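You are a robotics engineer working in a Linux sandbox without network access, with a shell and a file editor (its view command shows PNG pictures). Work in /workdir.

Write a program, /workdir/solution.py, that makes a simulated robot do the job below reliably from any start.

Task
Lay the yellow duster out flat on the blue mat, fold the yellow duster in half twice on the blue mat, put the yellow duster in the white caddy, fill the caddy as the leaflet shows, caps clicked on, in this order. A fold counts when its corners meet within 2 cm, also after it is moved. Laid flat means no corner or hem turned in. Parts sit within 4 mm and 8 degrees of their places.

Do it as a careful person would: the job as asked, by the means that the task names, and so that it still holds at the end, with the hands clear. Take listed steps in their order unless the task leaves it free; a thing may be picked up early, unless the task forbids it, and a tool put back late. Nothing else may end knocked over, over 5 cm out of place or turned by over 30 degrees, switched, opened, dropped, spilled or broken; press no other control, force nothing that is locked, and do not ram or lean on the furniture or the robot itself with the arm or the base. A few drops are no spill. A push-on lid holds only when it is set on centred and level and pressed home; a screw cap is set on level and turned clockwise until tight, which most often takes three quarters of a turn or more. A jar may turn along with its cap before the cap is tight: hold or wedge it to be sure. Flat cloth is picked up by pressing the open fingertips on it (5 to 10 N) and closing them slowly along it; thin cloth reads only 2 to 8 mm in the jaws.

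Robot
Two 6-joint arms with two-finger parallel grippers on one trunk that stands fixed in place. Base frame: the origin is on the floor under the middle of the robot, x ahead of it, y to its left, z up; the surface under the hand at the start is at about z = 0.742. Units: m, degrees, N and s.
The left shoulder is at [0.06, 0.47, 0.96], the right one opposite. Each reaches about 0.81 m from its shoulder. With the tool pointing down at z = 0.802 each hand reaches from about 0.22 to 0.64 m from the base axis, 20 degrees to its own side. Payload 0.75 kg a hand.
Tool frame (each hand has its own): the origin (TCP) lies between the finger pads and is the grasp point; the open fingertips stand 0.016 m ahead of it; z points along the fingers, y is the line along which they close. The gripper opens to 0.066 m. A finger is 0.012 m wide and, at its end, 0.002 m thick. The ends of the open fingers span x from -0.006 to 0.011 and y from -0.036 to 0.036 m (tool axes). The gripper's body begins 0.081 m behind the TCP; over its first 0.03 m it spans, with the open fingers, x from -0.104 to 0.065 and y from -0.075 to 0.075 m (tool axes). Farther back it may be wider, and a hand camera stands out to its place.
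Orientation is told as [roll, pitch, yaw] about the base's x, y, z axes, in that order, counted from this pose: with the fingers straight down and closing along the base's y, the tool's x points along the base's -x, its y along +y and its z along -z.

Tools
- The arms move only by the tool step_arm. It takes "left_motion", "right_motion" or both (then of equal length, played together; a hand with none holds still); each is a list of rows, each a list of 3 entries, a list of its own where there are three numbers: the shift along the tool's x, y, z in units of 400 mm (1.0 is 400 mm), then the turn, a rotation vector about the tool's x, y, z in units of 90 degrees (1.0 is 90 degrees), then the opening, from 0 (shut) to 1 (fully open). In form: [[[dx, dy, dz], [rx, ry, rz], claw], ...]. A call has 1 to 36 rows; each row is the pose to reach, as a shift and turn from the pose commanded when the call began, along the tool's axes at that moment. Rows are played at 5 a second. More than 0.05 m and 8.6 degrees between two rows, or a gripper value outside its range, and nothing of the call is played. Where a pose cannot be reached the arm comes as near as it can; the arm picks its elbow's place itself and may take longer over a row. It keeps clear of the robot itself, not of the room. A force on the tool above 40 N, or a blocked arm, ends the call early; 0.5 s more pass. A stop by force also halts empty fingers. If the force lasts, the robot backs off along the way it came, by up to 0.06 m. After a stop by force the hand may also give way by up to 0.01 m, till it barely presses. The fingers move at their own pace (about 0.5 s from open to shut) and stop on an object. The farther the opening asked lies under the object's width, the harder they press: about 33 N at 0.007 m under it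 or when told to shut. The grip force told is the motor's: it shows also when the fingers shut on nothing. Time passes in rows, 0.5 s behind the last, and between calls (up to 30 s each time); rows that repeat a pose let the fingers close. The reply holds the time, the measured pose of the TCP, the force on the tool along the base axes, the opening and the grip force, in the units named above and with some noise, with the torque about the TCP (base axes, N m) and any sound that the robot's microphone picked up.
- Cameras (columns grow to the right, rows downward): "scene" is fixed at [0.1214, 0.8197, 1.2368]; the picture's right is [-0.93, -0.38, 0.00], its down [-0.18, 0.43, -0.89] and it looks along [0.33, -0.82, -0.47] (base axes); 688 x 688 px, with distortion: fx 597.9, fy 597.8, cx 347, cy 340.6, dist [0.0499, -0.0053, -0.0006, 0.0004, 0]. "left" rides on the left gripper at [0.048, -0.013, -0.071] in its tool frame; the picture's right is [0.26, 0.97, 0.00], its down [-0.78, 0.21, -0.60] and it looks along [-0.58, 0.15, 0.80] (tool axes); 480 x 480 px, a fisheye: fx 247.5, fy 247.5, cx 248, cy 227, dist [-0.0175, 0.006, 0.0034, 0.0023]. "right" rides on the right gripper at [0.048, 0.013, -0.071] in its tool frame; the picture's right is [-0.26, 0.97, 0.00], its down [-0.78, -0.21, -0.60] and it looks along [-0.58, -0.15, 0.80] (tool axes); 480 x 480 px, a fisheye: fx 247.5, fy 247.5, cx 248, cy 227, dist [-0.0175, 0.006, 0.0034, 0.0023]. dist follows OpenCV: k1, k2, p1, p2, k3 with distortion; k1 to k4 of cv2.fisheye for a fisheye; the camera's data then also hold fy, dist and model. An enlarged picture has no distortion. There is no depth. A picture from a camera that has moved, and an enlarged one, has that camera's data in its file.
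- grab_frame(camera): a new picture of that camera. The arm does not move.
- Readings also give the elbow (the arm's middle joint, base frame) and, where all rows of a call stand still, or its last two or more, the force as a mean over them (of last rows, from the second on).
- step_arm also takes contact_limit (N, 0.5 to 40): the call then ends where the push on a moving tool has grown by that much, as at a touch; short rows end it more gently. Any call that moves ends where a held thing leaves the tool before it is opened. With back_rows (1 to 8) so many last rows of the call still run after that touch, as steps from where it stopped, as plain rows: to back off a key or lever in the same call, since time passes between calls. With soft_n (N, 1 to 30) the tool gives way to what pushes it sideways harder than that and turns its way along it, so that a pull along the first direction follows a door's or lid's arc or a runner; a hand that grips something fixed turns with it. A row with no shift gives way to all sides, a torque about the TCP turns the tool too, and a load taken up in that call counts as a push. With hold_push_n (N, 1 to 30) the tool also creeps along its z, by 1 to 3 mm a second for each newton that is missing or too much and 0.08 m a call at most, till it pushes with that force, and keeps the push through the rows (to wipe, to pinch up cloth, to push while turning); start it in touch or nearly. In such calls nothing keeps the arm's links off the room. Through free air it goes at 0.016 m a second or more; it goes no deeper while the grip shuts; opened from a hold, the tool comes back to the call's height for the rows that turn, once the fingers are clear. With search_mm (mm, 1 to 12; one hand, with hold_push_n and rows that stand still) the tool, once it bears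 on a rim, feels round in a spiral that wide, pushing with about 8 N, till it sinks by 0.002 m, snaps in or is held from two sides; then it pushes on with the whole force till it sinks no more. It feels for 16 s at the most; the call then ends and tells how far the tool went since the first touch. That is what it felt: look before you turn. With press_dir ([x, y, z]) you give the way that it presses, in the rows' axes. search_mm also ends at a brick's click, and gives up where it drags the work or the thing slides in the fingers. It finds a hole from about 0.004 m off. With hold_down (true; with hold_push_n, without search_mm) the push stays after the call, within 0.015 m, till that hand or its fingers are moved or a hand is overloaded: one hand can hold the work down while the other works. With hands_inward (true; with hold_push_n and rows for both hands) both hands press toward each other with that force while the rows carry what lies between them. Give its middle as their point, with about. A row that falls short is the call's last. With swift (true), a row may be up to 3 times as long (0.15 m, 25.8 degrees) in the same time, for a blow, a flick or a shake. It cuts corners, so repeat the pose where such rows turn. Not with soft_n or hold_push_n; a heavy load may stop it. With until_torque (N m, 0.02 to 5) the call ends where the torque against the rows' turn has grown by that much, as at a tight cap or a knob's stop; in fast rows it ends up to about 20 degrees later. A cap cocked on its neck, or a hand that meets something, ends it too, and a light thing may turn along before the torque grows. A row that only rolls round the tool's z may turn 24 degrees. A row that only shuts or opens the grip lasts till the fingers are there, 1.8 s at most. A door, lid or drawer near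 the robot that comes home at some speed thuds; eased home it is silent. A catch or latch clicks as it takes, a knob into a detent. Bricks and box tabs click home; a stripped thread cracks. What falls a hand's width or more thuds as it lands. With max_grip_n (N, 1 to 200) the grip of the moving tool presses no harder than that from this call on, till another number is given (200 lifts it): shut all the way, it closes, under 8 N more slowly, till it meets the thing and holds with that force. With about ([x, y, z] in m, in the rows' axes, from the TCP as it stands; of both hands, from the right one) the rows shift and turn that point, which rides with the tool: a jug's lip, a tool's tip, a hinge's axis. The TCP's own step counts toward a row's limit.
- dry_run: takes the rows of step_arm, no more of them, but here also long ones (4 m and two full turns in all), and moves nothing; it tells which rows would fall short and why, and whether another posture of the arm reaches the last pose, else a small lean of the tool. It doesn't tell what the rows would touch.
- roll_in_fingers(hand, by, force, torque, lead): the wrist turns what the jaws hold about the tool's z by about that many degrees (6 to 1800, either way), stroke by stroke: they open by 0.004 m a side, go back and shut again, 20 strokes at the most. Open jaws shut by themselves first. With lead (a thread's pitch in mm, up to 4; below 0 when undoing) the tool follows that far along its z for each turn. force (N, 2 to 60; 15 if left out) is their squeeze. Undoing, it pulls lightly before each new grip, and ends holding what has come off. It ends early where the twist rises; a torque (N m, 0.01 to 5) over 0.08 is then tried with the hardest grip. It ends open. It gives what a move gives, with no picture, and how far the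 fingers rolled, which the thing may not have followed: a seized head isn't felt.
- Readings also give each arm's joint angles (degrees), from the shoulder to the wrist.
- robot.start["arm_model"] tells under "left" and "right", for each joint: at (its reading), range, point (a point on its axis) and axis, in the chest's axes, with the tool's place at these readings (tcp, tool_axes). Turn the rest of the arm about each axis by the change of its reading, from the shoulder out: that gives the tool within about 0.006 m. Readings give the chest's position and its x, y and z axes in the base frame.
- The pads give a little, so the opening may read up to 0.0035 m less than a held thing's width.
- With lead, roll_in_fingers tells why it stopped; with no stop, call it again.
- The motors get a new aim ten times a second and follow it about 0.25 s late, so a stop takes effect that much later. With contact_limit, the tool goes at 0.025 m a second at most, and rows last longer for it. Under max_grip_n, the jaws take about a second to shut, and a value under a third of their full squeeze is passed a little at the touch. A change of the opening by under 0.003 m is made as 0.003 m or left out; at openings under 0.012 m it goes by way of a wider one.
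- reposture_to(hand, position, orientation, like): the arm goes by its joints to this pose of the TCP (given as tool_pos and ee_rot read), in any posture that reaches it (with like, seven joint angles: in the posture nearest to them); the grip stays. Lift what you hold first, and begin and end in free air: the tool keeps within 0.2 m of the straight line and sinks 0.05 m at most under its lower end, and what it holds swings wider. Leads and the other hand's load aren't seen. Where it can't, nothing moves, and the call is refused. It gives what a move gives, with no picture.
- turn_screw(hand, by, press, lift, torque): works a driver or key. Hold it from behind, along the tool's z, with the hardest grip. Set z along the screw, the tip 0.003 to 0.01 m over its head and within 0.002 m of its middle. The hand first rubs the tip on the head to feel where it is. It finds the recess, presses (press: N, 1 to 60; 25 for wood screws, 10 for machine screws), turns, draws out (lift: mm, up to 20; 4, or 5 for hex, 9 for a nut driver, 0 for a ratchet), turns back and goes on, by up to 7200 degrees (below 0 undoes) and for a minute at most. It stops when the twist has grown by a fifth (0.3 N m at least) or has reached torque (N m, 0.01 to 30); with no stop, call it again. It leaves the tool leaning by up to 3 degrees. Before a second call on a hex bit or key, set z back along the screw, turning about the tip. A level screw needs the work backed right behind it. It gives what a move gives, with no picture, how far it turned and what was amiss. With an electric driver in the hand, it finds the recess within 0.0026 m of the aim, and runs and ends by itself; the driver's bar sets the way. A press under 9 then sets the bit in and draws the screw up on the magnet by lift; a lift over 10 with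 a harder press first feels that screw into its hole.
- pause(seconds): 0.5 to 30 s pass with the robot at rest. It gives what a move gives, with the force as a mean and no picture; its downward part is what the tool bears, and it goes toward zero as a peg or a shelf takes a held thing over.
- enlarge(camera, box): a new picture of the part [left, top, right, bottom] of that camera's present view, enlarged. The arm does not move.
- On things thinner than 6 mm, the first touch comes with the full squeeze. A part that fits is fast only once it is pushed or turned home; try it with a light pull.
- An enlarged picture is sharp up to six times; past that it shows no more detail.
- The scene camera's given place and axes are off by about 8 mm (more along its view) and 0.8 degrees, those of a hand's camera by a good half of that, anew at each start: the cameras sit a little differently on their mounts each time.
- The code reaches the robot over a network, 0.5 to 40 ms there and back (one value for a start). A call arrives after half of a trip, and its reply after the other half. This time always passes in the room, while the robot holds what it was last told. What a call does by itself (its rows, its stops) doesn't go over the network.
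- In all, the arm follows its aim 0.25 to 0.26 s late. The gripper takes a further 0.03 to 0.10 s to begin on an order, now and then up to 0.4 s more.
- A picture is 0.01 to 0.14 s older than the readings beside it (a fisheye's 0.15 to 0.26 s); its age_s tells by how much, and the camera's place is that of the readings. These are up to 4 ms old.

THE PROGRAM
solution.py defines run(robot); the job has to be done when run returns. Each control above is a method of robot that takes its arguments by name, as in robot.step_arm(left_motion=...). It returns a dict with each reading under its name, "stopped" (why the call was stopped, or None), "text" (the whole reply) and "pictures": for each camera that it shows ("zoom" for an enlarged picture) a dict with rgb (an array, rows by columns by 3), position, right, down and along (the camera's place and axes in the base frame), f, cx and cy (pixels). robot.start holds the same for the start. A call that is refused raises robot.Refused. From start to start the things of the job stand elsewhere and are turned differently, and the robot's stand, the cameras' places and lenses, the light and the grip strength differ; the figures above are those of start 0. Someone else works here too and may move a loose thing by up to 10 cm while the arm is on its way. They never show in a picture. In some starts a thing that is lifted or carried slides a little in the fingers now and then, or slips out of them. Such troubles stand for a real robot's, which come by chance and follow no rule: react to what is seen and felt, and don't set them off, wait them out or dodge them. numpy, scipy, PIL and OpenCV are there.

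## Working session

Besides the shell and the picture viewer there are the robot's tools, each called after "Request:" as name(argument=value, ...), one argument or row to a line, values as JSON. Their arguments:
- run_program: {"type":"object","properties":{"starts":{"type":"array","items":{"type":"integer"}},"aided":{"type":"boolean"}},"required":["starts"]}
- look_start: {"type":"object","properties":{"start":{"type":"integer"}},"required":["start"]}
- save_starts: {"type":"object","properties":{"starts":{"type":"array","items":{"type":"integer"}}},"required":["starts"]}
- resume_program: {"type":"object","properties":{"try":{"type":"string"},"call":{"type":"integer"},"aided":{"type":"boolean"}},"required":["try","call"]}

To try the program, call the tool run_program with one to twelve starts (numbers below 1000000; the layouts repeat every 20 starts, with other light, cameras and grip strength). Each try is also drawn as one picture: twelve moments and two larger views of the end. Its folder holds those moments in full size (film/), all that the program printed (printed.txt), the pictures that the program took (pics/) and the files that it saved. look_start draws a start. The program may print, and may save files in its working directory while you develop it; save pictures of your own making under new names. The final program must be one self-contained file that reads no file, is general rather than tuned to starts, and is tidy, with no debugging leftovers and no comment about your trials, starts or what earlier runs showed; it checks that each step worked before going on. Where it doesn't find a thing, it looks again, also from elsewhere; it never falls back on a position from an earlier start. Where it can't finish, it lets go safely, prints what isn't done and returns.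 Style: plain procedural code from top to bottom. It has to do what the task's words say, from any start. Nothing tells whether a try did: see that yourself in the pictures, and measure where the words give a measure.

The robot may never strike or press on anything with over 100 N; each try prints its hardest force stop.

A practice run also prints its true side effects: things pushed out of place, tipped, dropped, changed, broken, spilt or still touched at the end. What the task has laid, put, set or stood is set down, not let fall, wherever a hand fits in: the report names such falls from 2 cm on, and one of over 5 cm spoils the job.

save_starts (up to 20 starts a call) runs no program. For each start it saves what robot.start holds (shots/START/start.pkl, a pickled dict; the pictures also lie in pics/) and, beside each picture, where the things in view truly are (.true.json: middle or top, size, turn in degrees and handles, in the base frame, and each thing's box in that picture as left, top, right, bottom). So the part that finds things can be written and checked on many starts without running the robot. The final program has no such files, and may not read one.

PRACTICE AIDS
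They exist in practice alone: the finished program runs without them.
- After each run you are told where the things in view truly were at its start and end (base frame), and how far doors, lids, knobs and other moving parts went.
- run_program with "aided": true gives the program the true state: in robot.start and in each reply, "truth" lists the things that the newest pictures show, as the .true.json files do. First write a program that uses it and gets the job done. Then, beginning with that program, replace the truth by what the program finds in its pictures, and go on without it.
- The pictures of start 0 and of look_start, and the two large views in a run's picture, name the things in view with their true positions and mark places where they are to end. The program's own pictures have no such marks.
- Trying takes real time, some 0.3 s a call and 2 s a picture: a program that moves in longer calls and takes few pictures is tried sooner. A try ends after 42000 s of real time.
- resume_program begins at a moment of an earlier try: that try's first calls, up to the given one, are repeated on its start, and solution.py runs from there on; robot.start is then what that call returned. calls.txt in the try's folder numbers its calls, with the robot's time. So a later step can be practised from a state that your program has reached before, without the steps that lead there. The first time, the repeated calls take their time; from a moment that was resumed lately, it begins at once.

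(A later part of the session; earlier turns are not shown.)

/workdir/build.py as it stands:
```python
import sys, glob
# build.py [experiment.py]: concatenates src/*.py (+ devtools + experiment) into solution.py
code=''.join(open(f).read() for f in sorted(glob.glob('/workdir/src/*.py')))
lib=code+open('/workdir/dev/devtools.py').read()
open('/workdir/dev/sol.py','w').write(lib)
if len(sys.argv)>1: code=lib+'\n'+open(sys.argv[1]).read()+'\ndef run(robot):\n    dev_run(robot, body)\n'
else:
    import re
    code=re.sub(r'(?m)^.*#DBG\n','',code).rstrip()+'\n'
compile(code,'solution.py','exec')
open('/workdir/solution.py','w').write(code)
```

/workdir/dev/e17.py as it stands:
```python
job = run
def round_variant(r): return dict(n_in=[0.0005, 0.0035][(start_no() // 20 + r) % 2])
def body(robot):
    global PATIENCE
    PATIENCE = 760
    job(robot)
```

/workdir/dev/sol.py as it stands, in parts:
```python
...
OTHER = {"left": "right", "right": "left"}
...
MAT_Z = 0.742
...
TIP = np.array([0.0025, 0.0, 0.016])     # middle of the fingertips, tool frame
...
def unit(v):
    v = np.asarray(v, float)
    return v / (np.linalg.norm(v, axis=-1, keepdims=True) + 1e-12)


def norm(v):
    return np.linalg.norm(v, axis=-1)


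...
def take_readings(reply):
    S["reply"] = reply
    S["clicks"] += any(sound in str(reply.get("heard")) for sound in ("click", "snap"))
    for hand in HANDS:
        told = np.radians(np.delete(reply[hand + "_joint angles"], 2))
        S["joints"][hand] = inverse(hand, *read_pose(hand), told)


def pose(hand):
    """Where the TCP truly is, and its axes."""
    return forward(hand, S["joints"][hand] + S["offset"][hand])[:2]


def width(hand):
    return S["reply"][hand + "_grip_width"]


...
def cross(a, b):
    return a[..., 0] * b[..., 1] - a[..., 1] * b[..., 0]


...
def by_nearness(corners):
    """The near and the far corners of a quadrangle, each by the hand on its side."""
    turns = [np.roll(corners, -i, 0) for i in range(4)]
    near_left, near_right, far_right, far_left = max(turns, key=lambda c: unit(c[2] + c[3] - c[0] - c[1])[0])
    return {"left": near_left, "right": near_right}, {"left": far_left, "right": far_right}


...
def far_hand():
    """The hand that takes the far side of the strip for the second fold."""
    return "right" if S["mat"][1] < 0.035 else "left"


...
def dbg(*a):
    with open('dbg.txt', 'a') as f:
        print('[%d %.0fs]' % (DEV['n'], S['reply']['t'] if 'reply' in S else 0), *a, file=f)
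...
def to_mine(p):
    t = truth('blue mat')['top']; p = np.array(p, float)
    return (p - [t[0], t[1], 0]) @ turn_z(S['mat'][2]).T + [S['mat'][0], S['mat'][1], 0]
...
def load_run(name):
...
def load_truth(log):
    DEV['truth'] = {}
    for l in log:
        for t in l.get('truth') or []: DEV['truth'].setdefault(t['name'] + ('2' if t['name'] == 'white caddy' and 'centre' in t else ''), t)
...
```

```bash
cd /workdir; ls runs/042_*/ runs/043_*/ | grep peek | wc -l; ls runs/041_*/ | grep peek | wc -l; cat dev/e16.py | head -60; grep -h "P lifted" runs/04[234]_*/dbg.txt | cut -c1-120 | head -50; cat dev/pk2.py
```

```text
0
144
def one_round(cloth, toward, r):
    cloth = lay_flat(cloth, toward); checkpoint('flat%d' % r); tcloth('FLAT')
    C = true_corners(); o = np.argsort(C[:, 0])
    T = sorted(o[:2], key=lambda i: -C[i, 1]); B = sorted(o[2:], key=lambda i: -C[i, 1])
    dbg('ORDER', [int(i) for i in (T[1], B[1], B[0], T[0])])
    sizes = lambda c: [round(x * 1000) for x in extent(c)]
    ok = first_fold(cloth); cloth = find_cloth(work_centre()); tcloth('FOLD1'); dbg('SIZE1', ok, sizes(cloth)); snap(cloth, (), 'fold1')
    if not ok or not 170 < sizes(cloth)[0] < 205 or sizes(cloth)[1] > 340: return cloth, direction(180)
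    hem = even_out(cloth)
    cloth = find_cloth(work_centre()); tcloth('ALIGNED'); dbg('SIZEA', hem is not None, sizes(cloth)); checkpoint('al%d' % r)
    if hem is None: snap(cloth, (), 'uneven'); return cloth, direction(180)
    ok = second_fold(cloth, hem); cloth = find_cloth(work_centre()); tcloth('FOLD2'); dbg('SIZE2', ok, sizes(cloth)); checkpoint('f2%d' % r)
    snap(cloth, (), 'fold2')
    if not ok or cloth['share'] > 0.35 or max(sizes(cloth)) > 195: return cloth, direction(135)
    ok = square_up(cloth)
    cloth = find_cloth(cloth['centre']); tcloth('EVEN2'); dbg('SIZEE', ok, sizes(cloth)); checkpoint('ev%d' % r); snap(cloth, (), 'even2')
    for attempt in range(3):
        ok = put_away(cloth, V['depth'] + 0.006 * attempt); dbg('PUT', ok)
        cloth = find_cloth(S['caddy'][:2] if ok else cloth['centre'], 0.2)
        if ok: break
    tcloth('TRAY'); dbg('SIZET', ok, sizes(cloth), ((cloth['box'].mean(0) - S['caddy'][:2]) * 1000).round()); snap(cloth, (), 'tray'); checkpoint('tray%d' % r)
    if ok and max(sizes(cloth)) < 195: dbg('MEETS', packet_meets(cloth))
    return cloth, direction(135)

def body(robot):
    k = start_no() // 20 % 12
    V.update(steps=10, open=0.032, skim=0.004, taut=0.004, peek=0)
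    begin(robot); views = calibrate(); heap = describe_cloth(views); true_parts()
    cloth, toward = find_cloth(heap['centre']), unit([1, -0.35])
    V.update(c_off=[0.003, 0.009][k % 2], reveal=['far', 'margin'][k // 2 % 2], bare=[0.006, 0.009][k // 3 % 2], n_gap=0.001, depth=[0.018, 0.024, 0.021][k % 3], over=0.004)
    dbg('ROUND', 0, {n: V[n] for n in ('c_off', 'reveal', 'bare', 'depth')})
    one_round(cloth, toward, 0)
[178 287s] P lifted w 0.004 f 15.8 F [2.6, -8.2, -3.5] miss [-0.1, -1.8, 1.7]
[160 252s] P lifted w 0.0024 f 17.1 F [2.4, 10.0, -3.6] miss [2.6, -0.7, -1.1]
[198 283s] P lifted w 0.0023 f 17.4 F [3.8, -9.9, -3.9] miss [-3.5, -3.0, 8.3]
[149 231s] P lifted w 0.0022 f 17.4 F [0.9, -8.8, -4.5] miss [2.0, 1.0, 1.1]
[156 239s] P lifted w 0.0024 f 17.3 F [1.5, -10.0, -3.7] miss [0.9, -3.0, 0.1]
[158 234s] P lifted w 0.0024 f 16.7 F [2.6, -7.2, -3.3] miss [0.8, 0.3, 0.5]
[186 277s] P lifted w 0.0035 f 18.7 F [2.7, -8.8, -3.5] miss [2.6, 0.2, -0.0]
[166 254s] P lifted w 0.002 f 18.2 F [1.6, -6.3, -3.4] miss [-2.5, 1.6, -14.3]
[150 228s] P lifted w 0.004 f 18.9 F [2.0, -6.4, -3.5] miss [-0.3, -2.4, 0.4]
[152 237s] P lifted w 0.0033 f 19.3 F [2.6, -9.1, -3.0] miss [0.3, -0.3, 0.1]
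[214 349s] P lifted w 0.0023 f 17.4 F [2.1, -7.5, -3.4] miss [-0.0, -1.1, 0.8]
[170 243s] P lifted w 0.0022 f 22.2 F [2.0, -8.5, -4.8] miss [1.7, -0.1, -0.1]
[159 241s] P lifted w 0.0024 f 18.2 F [2.6, 10.2, -3.7] miss [0.1, -0.1, 0.2]
[218 316s] P lifted w 0.0039 f 18.5 F [3.9, 12.2, -2.7] miss [0.9, 0.6, -0.1]
[166 248s] P lifted w 0.0024 f 19.1 F [3.3, 10.0, -3.9] miss [-2.3, -1.0, -10.7]
[391 624s] P lifted w 0.0021 f 17.7 F [5.4, 10.9, -3.9] miss [-0.7, 0.3, 1.1]
[294 443s] P lifted w 0.0025 f 18.6 F [3.4, -10.1, -4.5] miss [-0.7, -0.7, 1.3]
[477 728s] P lifted w 0.0027 f 19.6 F [3.7, -11.1, -3.3] miss [-1.5, -1.4, 0.7]
[199 322s] P lifted w 0.0038 f 19.1 F [3.4, 9.5, -4.0] miss [0.4, -0.2, -1.8]
[381 616s] P lifted w 0.0026 f 17.4 F [2.4, 6.1, -3.5] miss [1.2, 1.4, 1.6]
[206 337s] P lifted w 0.0033 f 20.3 F [1.5, 6.5, -3.9] miss [2.8, 0.3, -0.3]
[372 622s] P lifted w 0.0033 f 19.2 F [2.0, 10.6, -3.1] miss [0.4, -0.3, 0.5]
[175 269s] P lifted w 0.0026 f 17.6 F [3.4, -9.0, -3.4] miss [0.5, -0.4, 1.0]
[198 318s] P lifted w 0.0022 f 15.9 F [1.7, -7.6, -3.9] miss [-0.6, -0.0, 1.2]
[420 671s] P lifted w 0.003 f 15.9 F [2.6, -7.5, -3.8] miss [-0.0, -1.3, 0.7]
[193 292s] P lifted w 0.0026 f 16.5 F [2.8, -8.7, -4.2] miss [1.5, 0.4, 1.0]
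[269 424s] P lifted w 0.0029 f 17.0 F [3.4, -9.2, -4.4] miss [2.6, 0.2, -2.8]
[444 703s] P lifted w 0.0034 f 17.4 F [2.2, -9.5, -4.0] miss [0.7, -0.2, 1.6]
[188 284s] P lifted w 0.0026 f 16.9 F [1.9, 5.8, -3.0] miss [1.9, -0.1, 1.4]
[362 559s] P lifted w 0.0024 f 16.7 F [1.2, 7.6, -2.2] miss [0.9, 1.8, 1.3]
[178 267s] P lifted w 0.0033 f 23.2 F [2.6, -9.3, -4.1] miss [-0.4, -1.9, 0.2]
[182 289s] P lifted w 0.0047 f 15.9 F [3.2, -10.9, -3.1] miss [-0.0, -2.0, 1.0]
[473 757s] P lifted w 0.0043 f 18.2 F [1.6, -9.3, -3.9] miss [-0.3, -0.5, 1.0]
[167 255s] P lifted w 0.0039 f 18.0 F [1.2, -6.4, -3.9] miss [0.1, -1.4, 0.1]
[355 557s] P lifted w 0.0028 f 17.5 F [0.8, -0.1, -3.7] miss [-0.3, 0.4, 0.6]
import sys,glob,os,re
sys.path.insert(0,'/workdir/dev')
from sol import *
ims=[]
for d in sorted(glob.glob('/workdir/runs/'+sys.argv[1])):
    log,views=load_run(os.path.basename(d)); load_truth(log); txt=open(d+'/dbg.txt').read()
    orders=[(int(m[1]),eval(m[2])) for m in re.finditer(r'\[(\d+) \d+s\] ORDER (.*)',txt)]
    for f in sorted(glob.glob(d+'/cloth_*.pkl')):
        c=pickle.load(open(f,'rb'))
        if c['tag']!='strip': continue
        k=c['views'][0]; order=[o for m,o in orders if m<k][-1]; C=c['true'][order][:,:2]
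        rest=txt[txt.index('[%d '%c['views'][1]):]; nip=eval('['+re.search(r'nip (.*)',rest)[1].replace(') (','),(')+']')
        F=np.array(eval(re.search(r'T FOLD2 [\d.]+ \[[^\]]*\] (.*)',rest)[1]))[order]
        u=unit(C[2]-C[1]); mid=(C[1]+C[2])/2; M=sorted(c['marks'],key=lambda m:m[0]); near,far=by_nearness(c['corners'])
        o=c['outline']; s=(o-mid)@u; t=cross(o-mid,u)
        sides=[[round(1000*fn(s[abs(t-x)<.01])) for x in (.03,.08,.12)] for fn in (np.min,np.max)]
        nip=sorted(nip,key=lambda x:x[0]==far_hand()[0])
        print(d[-4:],far_hand()[0],'N %.0f C %.0f'%tuple(1000*(m[:2]-mid)@u for m in M),'yaw',[x[2] for x in nip],'miss y',[x[5][1] for x in nip],'w',[round(x[3]*1000,1) for x in nip],'ends',sides,'e2',(F[2]-F[1])[:2])
        c['views']=[img(v) for v in views if v['n'] in c['views']]; c['tips']=[]; ims.append(plan_image(c,c['marks'],0.18,300)[60:240])
grid(ims,5)
```

```bash
cd /workdir; grep -B3 "P lifted" runs/04[234]_*/dbg.txt | grep -e nip | sed 's/runs.0\(..\)_start/\1 /; s/.dbg.txt-/ /' | cut -c1-150; ls runs/041_start4560/ | grep peek; cat src/b_kin.py | sed -n '95,162p'; grep -n "def pressed" -A14 src/*.py; grep -n "def finger_points" -A14 src/*.py
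```

```text
42 4800 [177 286s] nip ('l', 30, 1, 0.0043, 17.1, [-3.0, 6.0, -10.0]) ('r', 12, 1, 0.0085, 19.3, [-4.0, 1.0, -9.0])
42 4842 [159 250s] nip ('l', 12, 1, 0.009, 16.4, [-3.0, 3.0, -9.0]) ('r', 27, 1, 0.0024, 17.3, [0.0, -6.0, -10.0])
42 4863 [197 282s] nip ('l', 36, -1, 0.0023, 16.7, [-5.0, 9.0, -12.0]) ('r', 13, -1, 0.0021, 17.1, [-10.0, -1.0, -10.0])
42 4926 [148 229s] nip ('l', 36, 0, 0.0022, 16.7, [-1.0, 6.0, -10.0]) ('r', 18, 0, 0.008, 20.1, [-4.0, -3.0, -11.0])
42 4968 [155 238s] nip ('l', 27, -1, 0.0024, 17.2, [-3.0, 4.0, -10.0]) ('r', 12, -1, 0.0092, 16.1, [-4.0, 0.0, -8.0])
42 4989 [157 232s] nip ('l', 36, 0, 0.0024, 17.3, [-2.0, 7.0, -9.0]) ('r', 18, 0, 0.0084, 16.6, [-5.0, -2.0, -9.0])
42 5010 [185 276s] nip ('l', 27, 2, 0.0038, 18.8, [0.0, 3.0, -5.0]) ('r', 12, 2, 0.0084, 15.6, [-2.0, -4.0, -8.0])
42 5031 [160 245s] nip ('l', 30, -2, 0.0024, 19.5, [-3.0, 1.0, -8.0]) ('r', 12, -2, 0.0, 24.0, [-4.0, -5.0, -11.0])
42 5031 [165 253s] nip ('r', 12, -2, 0.0167, 13.2, [-6.0, -4.0, -14.0])
43 5073 [149 227s] nip ('l', 36, -1, 0.0042, 19.8, [-2.0, 7.0, -10.0]) ('r', 13, -1, 0.0073, 20.2, [-4.0, -1.0, -10.0])
43 5094 [151 235s] nip ('l', 27, -1, 0.0033, 19.6, [-3.0, 6.0, -9.0]) ('r', 12, -1, 0.0089, 17.3, [-5.0, 2.0, -9.0])
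43 5115 [213 348s] nip ('l', 30, 0, 0.0023, 17.1, [-3.0, 5.0, -8.0]) ('r', 12, 0, 0.0074, 17.2, [-7.0, -2.0, -10.0])
43 5179 [169 241s] nip ('l', 30, 1, 0.0024, 22.2, [-2.0, 4.0, -8.0]) ('r', 12, 1, 0.0088, 16.5, [-4.0, 0.0, -10.0])
43 5182 [158 240s] nip ('l', 12, 2, 0.0081, 16.5, [-2.0, 2.0, -8.0]) ('r', 27, 2, 0.0027, 18.3, [-2.0, -5.0, -11.0])
43 5232 [217 315s] nip ('l', 12, 0, 0.009, 16.8, [-2.0, 4.0, -8.0]) ('r', 27, 0, 0.0039, 18.3, [-2.0, -5.0, -9.0])
43 5241 [160 241s] nip ('l', 18, -1, 0.0101, 16.1, [-5.0, 3.0, -9.0]) ('r', 36, 6, 0.0, 7.2, [-5.0, -2.0, -9.0])
43 5241 [165 247s] nip ('r', 36, 6, 0.0024, 19.0, [-4.0, -2.0, -14.0])
44 5281 [390 623s] nip ('l', 12, 0, 0.0097, 17.3, [-4.0, 3.0, -9.0]) ('r', 30, 7, 0.0022, 17.8, [-6.0, -1.0, -9.0])
44 5303 [293 441s] nip ('l', 36, 0, 0.0025, 19.0, [-2.0, 6.0, -11.0]) ('r', 13, 0, 0.0091, 17.5, [-4.0, -6.0, -10.0])
44 5303 [476 727s] nip ('l', 36, 2, 0.0027, 19.3, [-6.0, 7.0, -11.0]) ('r', 13, 2, 0.0087, 17.0, [-3.0, -5.0, -10.0])
44 5338 [198 321s] nip ('l', 12, 0, 0.0086, 17.0, [-3.0, 6.0, -9.0]) ('r', 27, 0, 0.0038, 18.3, [-3.0, -4.0, -6.0])
44 5338 [380 615s] nip ('l', 12, 1, 0.009, 16.4, [-3.0, 3.0, -8.0]) ('r', 27, 1, 0.0028, 17.4, [-3.0, -3.0, -6.0])
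44 5342 [205 336s] nip ('l', 12, -1, 0.0099, 17.4, [-2.0, 3.0, -7.0]) ('r', 30, -1, 0.0033, 20.2, [-1.0, -6.0, -11.0])
44 5342 [371 620s] nip ('l', 12, -1, 0.0099, 18.0, [-2.0, 3.0, -7.0]) ('r', 27, -1, 0.0036, 19.9, [-2.0, -5.0, -11.0])
44 5368 [174 268s] nip ('l', 27, -1, 0.0026, 17.6, [-2.0, 5.0, -9.0]) ('r', 12, -1, 0.0084, 17.3, [-2.0, -3.0, -9.0])
44 5380 [197 316s] nip ('l', 30, 0, 0.0022, 16.0, [-4.0, 7.0, -10.0]) ('r', 12, 0, 0.0092, 16.4, [-5.0, 2.0, -9.0])
44 5380 [419 669s] nip ('l', 27, 2, 0.003, 16.3, [-3.0, 5.0, -9.0]) ('r', 12, 2, 0.0092, 16.8, [-6.0, 1.0, -9.0])
44 5404 [192 290s] nip ('l', 30, 2, 0.0026, 17.3, [-1.0, 8.0, -11.0]) ('r', 12, 2, 0.0082, 19.4, [-2.0, -4.0, -9.0])
44 5426 [263 415s] nip ('l', 30, 0, 0.0, 2.9, [-4.0, 5.0, -12.0]) ('r', 12, 0, 0.009, 17.7, [-1.0, -6.0, -9.0])
44 5426 [268 422s] nip ('l', 30, 0, 0.0029, 16.6, [-3.0, 7.0, -15.0])
44 5426 [443 702s] nip ('l', 36, 1, 0.0034, 17.5, [-2.0, 7.0, -12.0]) ('r', 18, 1, 0.008, 14.5, [-1.0, -6.0, -9.0])
44 5452 [187 282s] nip ('l', 12, -1, 0.0075, 16.9, [-0.0, 7.0, -8.0]) ('r', 27, -1, 0.0029, 17.6, [-1.0, -5.0, -9.0])
44 5452 [361 558s] nip ('l', 12, 1, 0.0103, 16.6, [-3.0, 2.0, -7.0]) ('r', 27, 1, 0.0026, 16.6, [-3.0, -5.0, -8.0])
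44 5474 [177 266s] nip ('l', 27, -1, 0.0035, 23.2, [-2.0, 4.0, -10.0]) ('r', 12, -1, 0.0095, 15.1, [-2.0, -5.0, -8.0])
44 5497 [181 288s] nip ('l', 36, 1, 0.0047, 15.9, [-4.0, 5.0, -11.0]) ('r', 18, 1, 0.0086, 17.3, [-1.0, -7.0, -8.0])
44 5497 [472 756s] nip ('l', 36, 0, 0.0043, 18.1, [-4.0, 7.0, -11.0]) ('r', 18, 0, 0.0083, 17.8, [-4.0, -1.0, -8.0])
44 5509 [166 254s] nip ('l', 30, -1, 0.0039, 17.2, [-3.0, 6.0, -10.0]) ('r', 12, -1, 0.0118, 16.2, [-4.0, -1.0, -9.0])
44 5509 [347 545s] nip ('l', 30, 1, 0.0028, 17.0, [-2.0, 6.0, -10.0]) ('r', 12, 1, 0.0, 25.9, [-3.0, -3.0, -9.0])
44 5509 [354 556s] nip ('r', 12, 1, 0.0025, 17.4, [-5.0, -5.0, -13.0])
peek_0113.png
peek_0115.png
peek_0162.png
peek_0164.png
peek_0166.png
peek_0208.png
peek_0210.png
peek_0481.png
peek_0483.png
peek_0522.png
peek_0524.png
peek_0526.png
peek_0565.png
peek_0567.png
    for tilt in np.arange(least, most + 0.1, 2.5):
        if all(reachable(hand, p, facing(heading, tilt), margin) for p in points):
            return tilt
    return None


def pressed(hand, goal, force):
    """The pose to aim at so that the soft arm bears straight down on goal with a force."""
    q = inverse(hand, *goal[:2])
    p, _, (hinge, wrist_hinge, elbow, wrist) = forward(hand, q)
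    for joint, axis, point in ((1, hinge, S["shoulder"][hand]), (2, hinge, elbow), (4, wrist_hinge, wrist)):
        q[joint] -= force * SOFTNESS[joint] * np.cross(axis, p - point)[2]
    return (*forward(hand, q)[:2], goal[2])


def sag(hand, q):
    """How far gravity pulls each joint off its command (radians)."""
    p, R, (hinge, wrist_hinge, elbow, wrist) = forward(hand, q)
    shoulder = S["shoulder"][hand]
    loads = [(7.8, (shoulder + elbow) / 2), (6.9, (elbow + wrist) / 2), (8.8, wrist + 0.07 * R[:, 2] - 0.01 * R[:, 0])]

    def torque(axis, point, first):
        return sum(w * (axis[1] * (c - point)[0] - axis[0] * (c - point)[1]) for w, c in loads[first:])

    return SOFTNESS * [0, torque(hinge, shoulder, 0), torque(hinge, elbow, 1), 0, torque(wrist_hinge, wrist, 2), 0]


def hand_balls(p, R, opening):
    """Balls (x, y, z, radius) that fill out a hand."""
    half = opening / 2
    local = np.array([[0.002, half + 0.003, 0.008, 0.009], [0.002, half + 0.009, -0.012, 0.014], [0.0, half + 0.016, -0.036, 0.021],
                      [0.0, half + 0.018, -0.064, 0.024], [0.0, 0.05, -0.10, 0.032]])
    local = np.vstack([local, local * [1, -1, 1, 1],
                       [[0.05, 0, -0.082, 0.026], [0, 0, -0.105, 0.04], [0, 0, -0.15, 0.04], [0, 0, -0.2, 0.04],
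                        [-0.05, 0, -0.135, 0.025], [-0.088, 0, -0.122, 0.036]]])
    return np.c_[p + local[:, :3] @ R.T, local[:, 3]]


def finger_points(p, R, opening):
    """Points along the edges of the slim ends of the two fingers."""
    tip = np.array([[0.008, 0, 0.016], [0.008, 0.003, 0.016], [-0.004, 0, 0.016], [-0.004, 0.003, 0.016]])
    knee = np.array([[0.012, 0, -0.014], [0.012, 0.023, -0.014], [-0.015, 0, -0.014], [-0.015, 0.012, -0.014]])
    finger = np.linspace(tip, knee, 6).reshape(-1, 3) + [0, opening / 2, 0]
    return p + np.vstack([finger, finger * [1, -1, 1]]) @ R.T


def fine_balls(p, R, opening):
    """Like hand_balls, with the ends of the fingers traced closely."""
    points, balls = finger_points(p, R, opening), hand_balls(p, R, opening)
    return np.vstack([np.c_[points, np.zeros(len(points))], balls[balls[:, 3] > 0.02]])


def arm_balls(hand, p, R, opening):
    elbow, wrist = forward(hand, inverse(hand, p, R))[2][2:]
    return np.vstack([hand_balls(p, R, opening), np.c_[np.linspace(elbow, wrist, 7), np.full(7, 0.04)]])


def gap(balls, others):
    """The least distance between two sets of balls."""
    if not len(others):
        return 1.0
    return (norm(balls[:, None, :3] - others[None, :, :3]) - balls[:, None, 3] - others[None, :, 3]).min()


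def arms_gap(left, right):
    return gap(arm_balls("left", *left), arm_balls("right", *right))


src/b_kin.py:101:def pressed(hand, goal, force):
src/b_kin.py-102-    """The pose to aim at so that the soft arm bears straight down on goal with a force."""
src/b_kin.py-103-    q = inverse(hand, *goal[:2])
src/b_kin.py-104-    p, _, (hinge, wrist_hinge, elbow, wrist) = forward(hand, q)
src/b_kin.py-105-    for joint, axis, point in ((1, hinge, S["shoulder"][hand]), (2, hinge, elbow), (4, wrist_hinge, wrist)):
src/b_kin.py-106-        q[joint] -= force * SOFTNESS[joint] * np.cross(axis, p - point)[2]
src/b_kin.py-107-    return (*forward(hand, q)[:2], goal[2])
src/b_kin.py-108-
src/b_kin.py-109-
src/b_kin.py-110-def sag(hand, q):
src/b_kin.py-111-    """How far gravity pulls each joint off its command (radians)."""
src/b_kin.py-112-    p, R, (hinge, wrist_hinge, elbow, wrist) = forward(hand, q)
src/b_kin.py-113-    shoulder = S["shoulder"][hand]
src/b_kin.py-114-    loads = [(7.8, (shoulder + elbow) / 2), (6.9, (elbow + wrist) / 2), (8.8, wrist + 0.07 * R[:, 2] - 0.01 * R[:, 0])]
src/b_kin.py-115-
src/b_kin.py:133:def finger_points(p, R, opening):
src/b_kin.py-134-    """Points along the edges of the slim ends of the two fingers."""
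src/b_kin.py-135-    tip = np.array([[0.008, 0, 0.016], [0.008, 0.003, 0.016], [-0.004, 0, 0.016], [-0.004, 0.003, 0.016]])
src/b_kin.py-136-    knee = np.array([[0.012, 0, -0.014], [0.012, 0.023, -0.014], [-0.015, 0, -0.014], [-0.015, 0.012, -0.014]])
src/b_kin.py-137-    finger = np.linspace(tip, knee, 6).reshape(-1, 3) + [0, opening / 2, 0]
src/b_kin.py-138-    return p + np.vstack([finger, finger * [1, -1, 1]]) @ R.T
src/b_kin.py-139-
src/b_kin.py-140-
src/b_kin.py-141-def fine_balls(p, R, opening):
src/b_kin.py-142-    """Like hand_balls, with the ends of the fingers traced closely."""
src/b_kin.py-143-    points, balls = finger_points(p, R, opening), hand_balls(p, R, opening)
src/b_kin.py-144-    return np.vstack([np.c_[points, np.zeros(len(points))], balls[balls[:, 3] > 0.02]])
src/b_kin.py-145-
src/b_kin.py-146-
src/b_kin.py-147-def arm_balls(hand, p, R, opening):
```

```bash
cd /workdir; cat > dev/stat22.py <<'E'
import sys,glob,os,re
sys.path.insert(0,'/workdir/dev')
from sol import *
rows=[]
for pat in sys.argv[1:]:
 for d in sorted(glob.glob('/workdir/runs/'+pat)):
    log,views=load_run(os.path.basename(d)); load_truth(log); txt=open(d+'/dbg.txt').read().split('\n')
    byn={l['n']:l for l in log}; hem=None; order=None; last=None
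    for i,l in enumerate(txt):
        t=re.match(r'\[(\d+) (\d+)s\] (.*)',l)
        if not t: continue
        n,s,r=t.groups(); n=int(n)
        if r.startswith('ORDER'): order=eval(r[6:])
        m=re.match(r'T (\w+) ([\d.]+) (\[[^\]]*\]) (\[\[.*\]\])',r)
        if m and order and m[1]=='ALIGNED': last=np.array(eval(m[4]))[order]/1000
        if r.startswith('hem'):
            hem=np.array([float(x) for x in re.search(r'\[(.*?)\]',r)[1].split()]); bare=int(r.split()[-1])
        if r.startswith('nip') and hem is not None:
            inner=OTHER[far_hand()]; outer=far_hand(); out=[]
            k=n
            while 'max_grip_n' in byn[k]['kw']: k-=1
            for j in (k-2,k,n):
                take_readings(byn[j]); p,R=pose(inner); heel=p+R@[.008,0,.016]; out.append(heel)
            roll=np.degrees(np.arcsin(R[2,1])); lean=np.degrees(np.arccos(-R[2,2]))
            po,Ro=pose(outer); c=po+Ro@TIP
            F=next((re.match(r'.*T FOLD2 ([\d.]+) (\[[^\]]*\]) (\[\[.*\]\])',x) for x in txt[i:] if 'T FOLD2' in x),None); C=np.array(eval(F[3]))[order]
            midB=(last[1]+last[2])/2; midT=(last[0]+last[3])/2
            rows.append((width(inner)*1000,'%s %s w%.1f lean %.0f roll %+.1f bare %2d heel-B %+.1f %+.1f %+.1f heel-T %+.1f z %+.1f %+.1f | yN-B %+.1f yN-T %+.1f yC-B %+.1f wC %.1f| %s %s %s =%d'%(d[-4:],inner[0],width(inner)*1000,lean,roll,bare,*[(h[0]-hem[0])*1000 for h in out],(out[2][0]-hem[0])*1000-bare,(out[1][2]-MAT_Z)*1000,(out[2][2]-MAT_Z)*1000,(out[2][1]-midB[1])*1000,(out[2][1]-midT[1])*1000,(c[1]-midB[1])*1000,width(outer)*1000,*[(C[a]-C[1])[:2] for a in (0,2,3)],max(norm(a-b) for a in C for b in C))))
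            hem=None
for w,r in sorted(rows): print(r)
E
python3 build.py dev/e17.py; python3 dev/stat22.py '04[234]_*'
```

```text
4821 r w0.0 lean 36 roll +0.8 bare  8 heel-B +2.5 +5.4 +5.8 heel-T -2.2 z -1.3 -1.1 | yN-B +2.2 yN-T +8.7 yC-B +8.1 wC 7.7| [14  0] [ -6 306] [ -3 300] =306
5241 r w0.0 lean 36 roll -0.2 bare 10 heel-B +5.0 +5.2 +8.8 heel-T -1.2 z -1.1 -1.0 | yN-B -3.3 yN-T +2.2 yC-B +2.0 wC 10.1| [ -2 -11] [31 34] [36 35] =59
5426 l w0.0 lean 31 roll -0.3 bare  7 heel-B +2.7 +7.7 +8.8 heel-T +1.8 z +3.4 +2.9 | yN-B -1.0 yN-T +4.0 yC-B +7.5 wC 9.0| [ -9 -18] [-4  4] [-9 -9] =22
4926 l w2.2 lean 37 roll -0.3 bare 10 heel-B +4.2 +5.6 +5.7 heel-T -4.3 z +1.0 +0.8 | yN-B -1.7 yN-T +1.8 yC-B +3.4 wC 8.0| [21 -2] [-5  3] [8 4] =26
5281 r w2.2 lean 31 roll -0.4 bare  9 heel-B +2.7 +5.2 +9.5 heel-T +0.5 z -0.9 -1.2 | yN-B -4.3 yN-T -0.3 yC-B +3.5 wC 9.7| [-112   45] [-38  86] [-106   61] =124
5380 l w2.2 lean 31 roll -0.4 bare  7 heel-B +4.1 +8.4 +9.3 heel-T +2.3 z +2.7 +2.5 | yN-B -3.8 yN-T +0.7 yC-B -6.6 wC 9.2| [-99  18] [-12  47] [-106   18] =107
4863 l w2.3 lean 37 roll -0.6 bare 12 heel-B +3.2 +8.2 +11.2 heel-T -0.8 z +2.0 +2.2 | yN-B -5.6 yN-T -1.1 yC-B +5.6 wC 2.1| [ 7 -3] [17  3] [37  3] =38
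5115 l w2.3 lean 31 roll -0.5 bare 14 heel-B +6.0 +9.6 +10.9 heel-T -3.1 z +0.3 +0.4 | yN-B -1.6 yN-T +2.9 yC-B +7.1 wC 7.4| [28  3] [24  3] [53  4] =53
4842 r w2.4 lean 28 roll +0.0 bare 10 heel-B +3.5 +3.0 +3.4 heel-T -6.6 z +0.7 +0.7 | yN-B +2.2 yN-T +7.7 yC-B +8.6 wC 9.0| [11 -3] [-4 -1] [5 1] =16
4968 l w2.4 lean 28 roll -0.1 bare  7 heel-B +0.0 +5.4 +6.5 heel-T -0.5 z +1.0 +1.0 | yN-B -1.8 yN-T +4.2 yC-B -3.6 wC 9.2| [13  3] [0 1] [8 2] =15
4989 l w2.4 lean 36 roll -0.3 bare  9 heel-B +4.3 +5.2 +5.4 heel-T -3.6 z +0.8 +0.9 | yN-B -3.9 yN-T +2.1 yC-B +2.7 wC 8.4| [5 2] [31  5] [37 -6] =37
5031 l w2.4 lean 30 roll +0.7 bare 10 heel-B +3.7 +3.5 +6.8 heel-T -3.2 z +0.3 +0.4 | yN-B +3.1 yN-T +8.6 yC-B +6.9 wC 0.0| [38 14] [21 10] [21  1] =40
5179 l w2.4 lean 30 roll -0.1 bare  7 heel-B +2.6 +4.8 +5.4 heel-T -1.6 z +0.3 +0.3 | yN-B -1.6 yN-T +2.9 yC-B +3.0 wC 8.8| [8 3] [-6  4] [ 8 11] =17
5303 l w2.5 lean 37 roll -0.3 bare  5 heel-B +1.9 +4.1 +5.6 heel-T +0.6 z +1.2 +1.6 | yN-B -1.2 yN-T +3.3 yC-B +4.8 wC 9.1| [ 0 -4] [1 3] [13  9] =20
5368 l w2.6 lean 27 roll -0.1 bare  7 heel-B +0.5 +3.9 +4.9 heel-T -2.1 z +0.2 +0.2 | yN-B -1.6 yN-T +4.4 yC-B +1.1 wC 8.4| [  2 -10] [0 5] [5 4] =17
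5404 l w2.6 lean 31 roll -0.6 bare  6 heel-B +1.8 +2.5 +4.1 heel-T -1.9 z +2.3 +2.6 | yN-B -3.7 yN-T -6.7 yC-B +11.1 wC 8.2| [ -4 -10] [-3  4] [5 0] =25
5452 r w2.6 lean 28 roll -0.2 bare  6 heel-B +5.1 +5.6 +7.1 heel-T +1.1 z -1.2 -1.1 | yN-B -1.6 yN-T +7.4 yC-B +2.3 wC 10.3| [18  3] [-14  -1] [-7 -7] =32
5182 r w2.7 lean 28 roll +0.2 bare  7 heel-B +1.0 +3.8 +5.4 heel-T -1.6 z +1.1 +1.4 | yN-B +2.4 yN-T +8.9 yC-B +15.0 wC 8.1| [ 2 -2] [13  5] [  4 -23] =29
5303 l w2.7 lean 37 roll -0.6 bare  6 heel-B +1.9 +6.4 +9.3 heel-T +3.3 z +1.5 +1.5 | yN-B -1.2 yN-T +4.3 yC-B +11.2 wC 8.7| [ -1 -20] [ 3 -1] [14  0] =28
5338 r w2.8 lean 28 roll -0.1 bare  6 heel-B +5.2 +5.8 +7.3 heel-T +1.3 z -2.4 -2.5 | yN-B -1.5 yN-T +4.0 yC-B +4.2 wC 9.0| [8 0] [22  4] [34  6] =35
5509 l w2.8 lean 31 roll -0.3 bare  8 heel-B +1.2 +3.9 +5.0 heel-T -3.0 z +1.6 +1.7 | yN-B -2.2 yN-T +3.3 yC-B +7.3 wC 0.0| [21 -2] [19  2] [32  2] =36
5452 r w2.9 lean 28 roll -0.3 bare  7 heel-B +2.3 +3.9 +4.3 heel-T -2.7 z -1.2 -0.8 | yN-B +1.7 yN-T +7.7 yC-B -2.2 wC 7.5| [55 -3] [-2  8] [-1 -3] =58
5380 l w3.0 lean 28 roll -0.2 bare  7 heel-B +1.8 +3.5 +5.8 heel-T -1.2 z +1.7 +1.6 | yN-B -1.6 yN-T +5.9 yC-B +0.2 wC 9.2| [ 5 -5] [0 5] [-11  -9] =18
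5094 l w3.3 lean 28 roll -0.1 bare  8 heel-B +2.4 +4.0 +6.2 heel-T -1.8 z +0.2 +0.3 | yN-B -1.0 yN-T +4.0 yC-B -0.6 wC 8.9| [ 6 -7] [-4  3] [3 3] =16
5342 r w3.3 lean 31 roll +0.4 bare  8 heel-B +5.7 +5.9 +6.6 heel-T -1.4 z +2.1 +2.2 | yN-B +4.9 yN-T +8.9 yC-B +4.8 wC 9.9| [ 9 -7] [4 8] [8 6] =16
5426 l w3.4 lean 37 roll -0.2 bare  7 heel-B +2.1 +3.7 +5.5 heel-T -1.5 z +3.1 +3.2 | yN-B -4.6 yN-T +0.9 yC-B +5.6 wC 8.0| [ 6 -5] [-3  4] [3 4] =20
5474 l w3.5 lean 27 roll +0.2 bare  6 heel-B +7.5 +5.5 +6.0 heel-T +0.0 z +1.2 +1.5 | yN-B -1.6 yN-T +2.9 yC-B +4.7 wC 9.5| [ 2 -8] [3 7] [8 6] =18
5342 r w3.6 lean 28 roll +0.2 bare  7 heel-B +1.9 +2.7 +5.0 heel-T -2.0 z +2.0 +2.1 | yN-B +2.3 yN-T +7.3 yC-B +5.0 wC 9.9| [ 4 -6] [-1  1] [5 4] =11
5010 l w3.8 lean 27 roll +0.4 bare 10 heel-B +2.5 +3.3 +2.9 heel-T -7.1 z -2.2 -3.2 | yN-B +1.1 yN-T +2.6 yC-B +7.7 wC 8.4| [ 9 -4] [2 8] [11 11] =16
5338 r w3.8 lean 28 roll +0.0 bare  8 heel-B +6.1 +6.2 +6.3 heel-T -1.7 z -2.5 -2.4 | yN-B -0.0 yN-T +1.0 yC-B +0.1 wC 8.6| [15 -9] [-12  12] [-4 12] =34
5232 r w3.9 lean 28 roll +0.1 bare 12 heel-B +3.2 +5.2 +6.9 heel-T -5.1 z -0.5 -0.5 | yN-B +2.1 yN-T +5.6 yC-B +6.5 wC 9.0| [  0 -11] [12  9] [22  8] =32
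5509 l w3.9 lean 31 roll -0.2 bare  7 heel-B +3.6 +5.9 +7.3 heel-T +0.3 z +1.9 +1.7 | yN-B -2.0 yN-T +0.5 yC-B +1.4 wC 11.8| [13 -9] [1 4] [7 0] =17
5073 l w4.2 lean 37 roll -0.4 bare  8 heel-B +1.8 +3.8 +5.7 heel-T -2.3 z +2.4 +2.5 | yN-B -3.5 yN-T +2.0 yC-B +2.6 wC 7.3| [ 0 -6] [3 7] [9 6] =19
4800 l w4.3 lean 31 roll -0.2 bare  9 heel-B +0.4 +4.4 +6.3 heel-T -2.7 z +2.0 +1.9 | yN-B -3.5 yN-T +1.0 yC-B +0.4 wC 8.5| [ 2 -9] [-2  4] [2 6] =17
5497 l w4.3 lean 37 roll -0.6 bare  8 heel-B +6.0 +8.3 +10.9 heel-T +2.9 z +2.1 +1.9 | yN-B -3.6 yN-T -0.6 yC-B +0.7 wC 8.3| [ 2 29] [26 -9] [67 -5] =76
5497 l w4.7 lean 37 roll -0.4 bare  9 heel-B +1.3 +5.5 +8.2 heel-T -0.8 z +2.0 +1.9 | yN-B -0.3 yN-T +1.2 yC-B +5.8 wC 8.6| [ 3 -7] [2 5] [6 8] =18
```

```bash
cd /workdir; cat dev/pk1.py; python3 dev/pk1.py '044_*' FOLD2 300 6
```

```text
import sys,glob,os,re
sys.path.insert(0,'/workdir/dev')
from sol import *
pat,tag,n,cols=sys.argv[1],sys.argv[2],int(sys.argv[3]),int(sys.argv[4]); ims=[]
for d in sorted(glob.glob('/workdir/runs/'+pat)):
    log,views=load_run(os.path.basename(d)); load_truth(log)
    orders=[(int(m[1]),eval(m[2])) for m in re.finditer(r'\[(\d+) \d+s\] ORDER (.*)',open(d+'/dbg.txt').read())]
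    for f in sorted(glob.glob(d+'/cloth_*.pkl')):
        c=pickle.load(open(f,'rb'))
        if c['tag']!=tag: continue
        c['views']=[img(v) for v in views if v['n'] in c['views']]; k=c['views'][0]['n']
        C=c.pop('true')[[o for m,o in orders if m<k][-1]]; c['tips']=[]; o=c['outline']; c['outline']=o[:0]
        im=plan_image(c,(),0.11,n); ce=c['centre']
        for i,p in enumerate(C):
            q=(int((ce[1]+.11-p[1])/.22*n),int((ce[0]+.11-p[0])/.22*n)); cv2.circle(im,q,1,(0,0,0),-1); cv2.putText(im,str(i+1),(q[0]+2,q[1]-2),0,0.35,(255,0,0),1)
        near,far=by_nearness(c['box']); u=unit(near['left']-near['right']); w=unit(far['left']-near['left']); a=(o-near['right'])@u; b=(o-near['right'])@w
        ext=lambda s,lo,hi,t: np.ptp(t[(s>s.max()-hi)&(s<s.max()-lo)])*1000
        cv2.putText(im,'%s n%d e2 %d,%d'%(d[-4:],k,*((C[2]-C[1])[:2]*1000)),(3,12),0,0.42,(255,255,255),1)
        cv2.putText(im,'x %d %d y %d %d'%(ext(a,.015,.03,b),ext(a,.11,.125,b),ext(-b,.02,.035,a),ext(-b,.07,.09,a)),(3,n-5),0,0.42,(255,255,255),1); ims.append(im)
grid(ims,cols)
```

View /workdir/v/a.png

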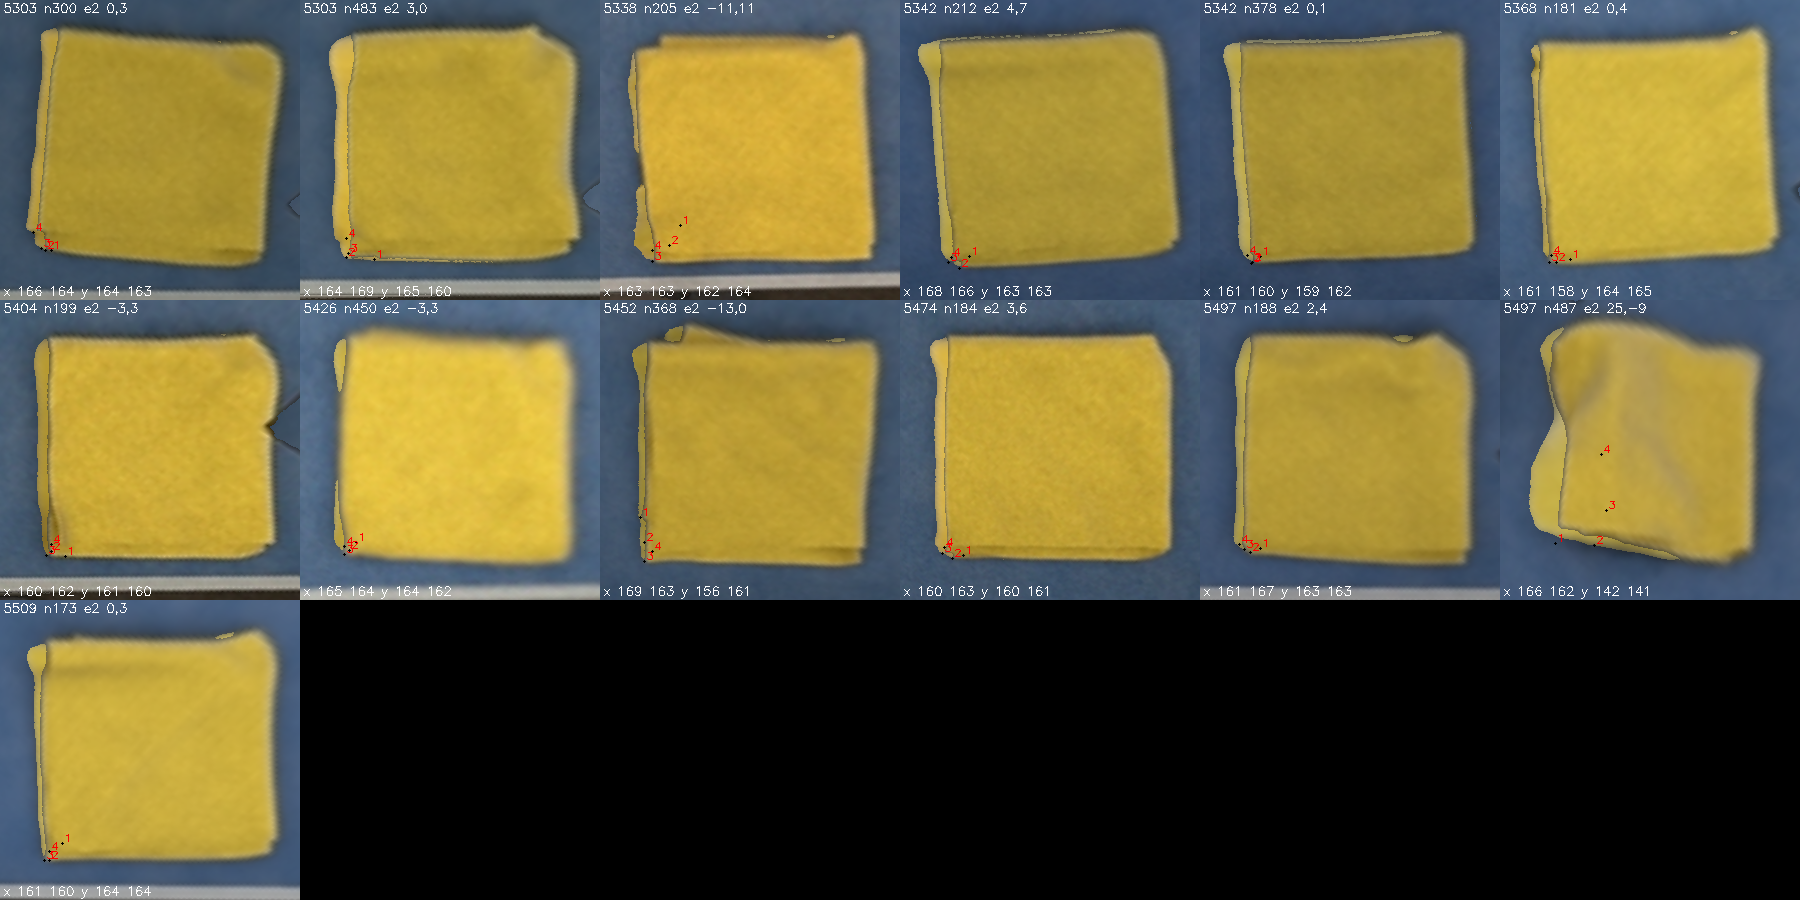

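```bash
cd /workdir; cat > dev/stat23.py <<'E'
import sys,glob,os,re
sys.path.insert(0,'/workdir/dev')
from sol import *
rows=[]
for pat in sys.argv[1:]:
 for d in sorted(glob.glob('/workdir/runs/'+pat)):
    log,views=load_run(os.path.basename(d)); load_truth(log); txt=open(d+'/dbg.txt').read().split('\n')
    byn={l['n']:l for l in log}; hem=None; order=None; last=None
    for i,l in enumerate(txt):
        t=re.match(r'\[(\d+) (\d+)s\] (.*)',l)
        if not t: continue
        n,s,r=t.groups(); n=int(n)
        if r.startswith('ORDER'): order=eval(r[6:])
        m=re.match(r'T (\w+) ([\d.]+) (\[[^\]]*\]) (\[\[.*\]\])',r)
        if m and order and m[1]=='ALIGNED':
            last=np.array(eval(m[4]))[order]/1000; k=n
            while not any('duster' in t['name'] for t in byn[k].get('truth') or []): k-=1
            Q=to_mine([t for t in byn[k]['truth'] if 'duster' in t['name']][0]['corners'])[:,:2]
            near,far=by_nearness(Q if cross(Q[1]-Q[0],Q[2]-Q[1])>0 else Q[::-1])
            c=pickle.load(open(d+'/cloth_%04d.pkl'%n,'rb')); nearS,farS=by_nearness(c['corners'])
        if r.startswith('hem'):
            hem,crease=[np.array([float(x) for x in g.split()]) for g in re.findall(r'\[(.*?)\]',r)]; bare=int(r.split()[-1])
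        if r.startswith('nip') and hem is not None:
            inner=OTHER[far_hand()]; outer=far_hand()
            take_readings(byn[n]); p,R=pose(inner); N=(p+R@TIP)[:2]; po,Ro=pose(outer); Cp=(po+Ro@TIP)[:2]
            F=next((re.match(r'.*T FOLD2 ([\d.]+) (\[[^\]]*\]) (\[\[.*\]\])',x) for x in txt[i:] if 'T FOLD2' in x),None); C=np.array(eval(F[3]))[order]
            H=next((re.match(r'.*T hang ([\d.]+) (\[[^\]]*\]) (\[\[.*\]\])',x) for x in txt[i:] if 'T hang' in x),None); H=np.array(eval(H[3]))[order]
            u=unit((last[2]-last[1])[:2]); mB=(last[1]+last[2])[:2]/2; mF=(far['left']+far['right'])/2; mS=(farS['left']+farS['right'])/2; w=np.array([u[1],-u[0]])
            bow=(hem-mB)@w
            v=[(N-mB)@u,(Cp-mB)@u,(mF-mB)@u,(mS-mB)@u,(Cp-mF)@u,(Cp-mS)@u,(Cp-mF)@w,bow,norm(far['left']-far['right']),norm(farS['left']-farS['right'])]
            rows.append(((C[2]-C[1])[0],'%s %s w%.1f/%4.1f N-mB %+.1f C-mB %+5.1f mF-mB %+5.1f mS-mB %+5.1f | C-mF %+5.1f C-mS %+5.1f Cx %+5.1f bow %+.0f len %.0f %.0f'%(d[-4:],inner[0],width(inner)*1000,width(outer)*1000,*np.array(v)*1000)+' hang %+d | %s %s %s =%d'%((H[2]-H[1])[0],*[(C[a]-C[1])[:2] for a in (0,2,3)],max(norm(a-b) for a in C for b in C))))
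            hem=None
for w,r in sorted(rows): print(r)
E
python3 dev/stat23.py '04[234]_*'
```

```text
Traceback (most recent call last):
  File "/workdir/dev/stat23.py", line 27, in <module>
    H=next((re.match(r'.*T hang ([\d.]+) (\[[^\]]*\]) (\[\[.*\]\])',x) for x in txt[i:] if 'T hang' in x),None); H=np.array(eval(H[3]))[order]
                                                                                                                                 ~^^^
TypeError: 'NoneType' object is not subscriptable
```

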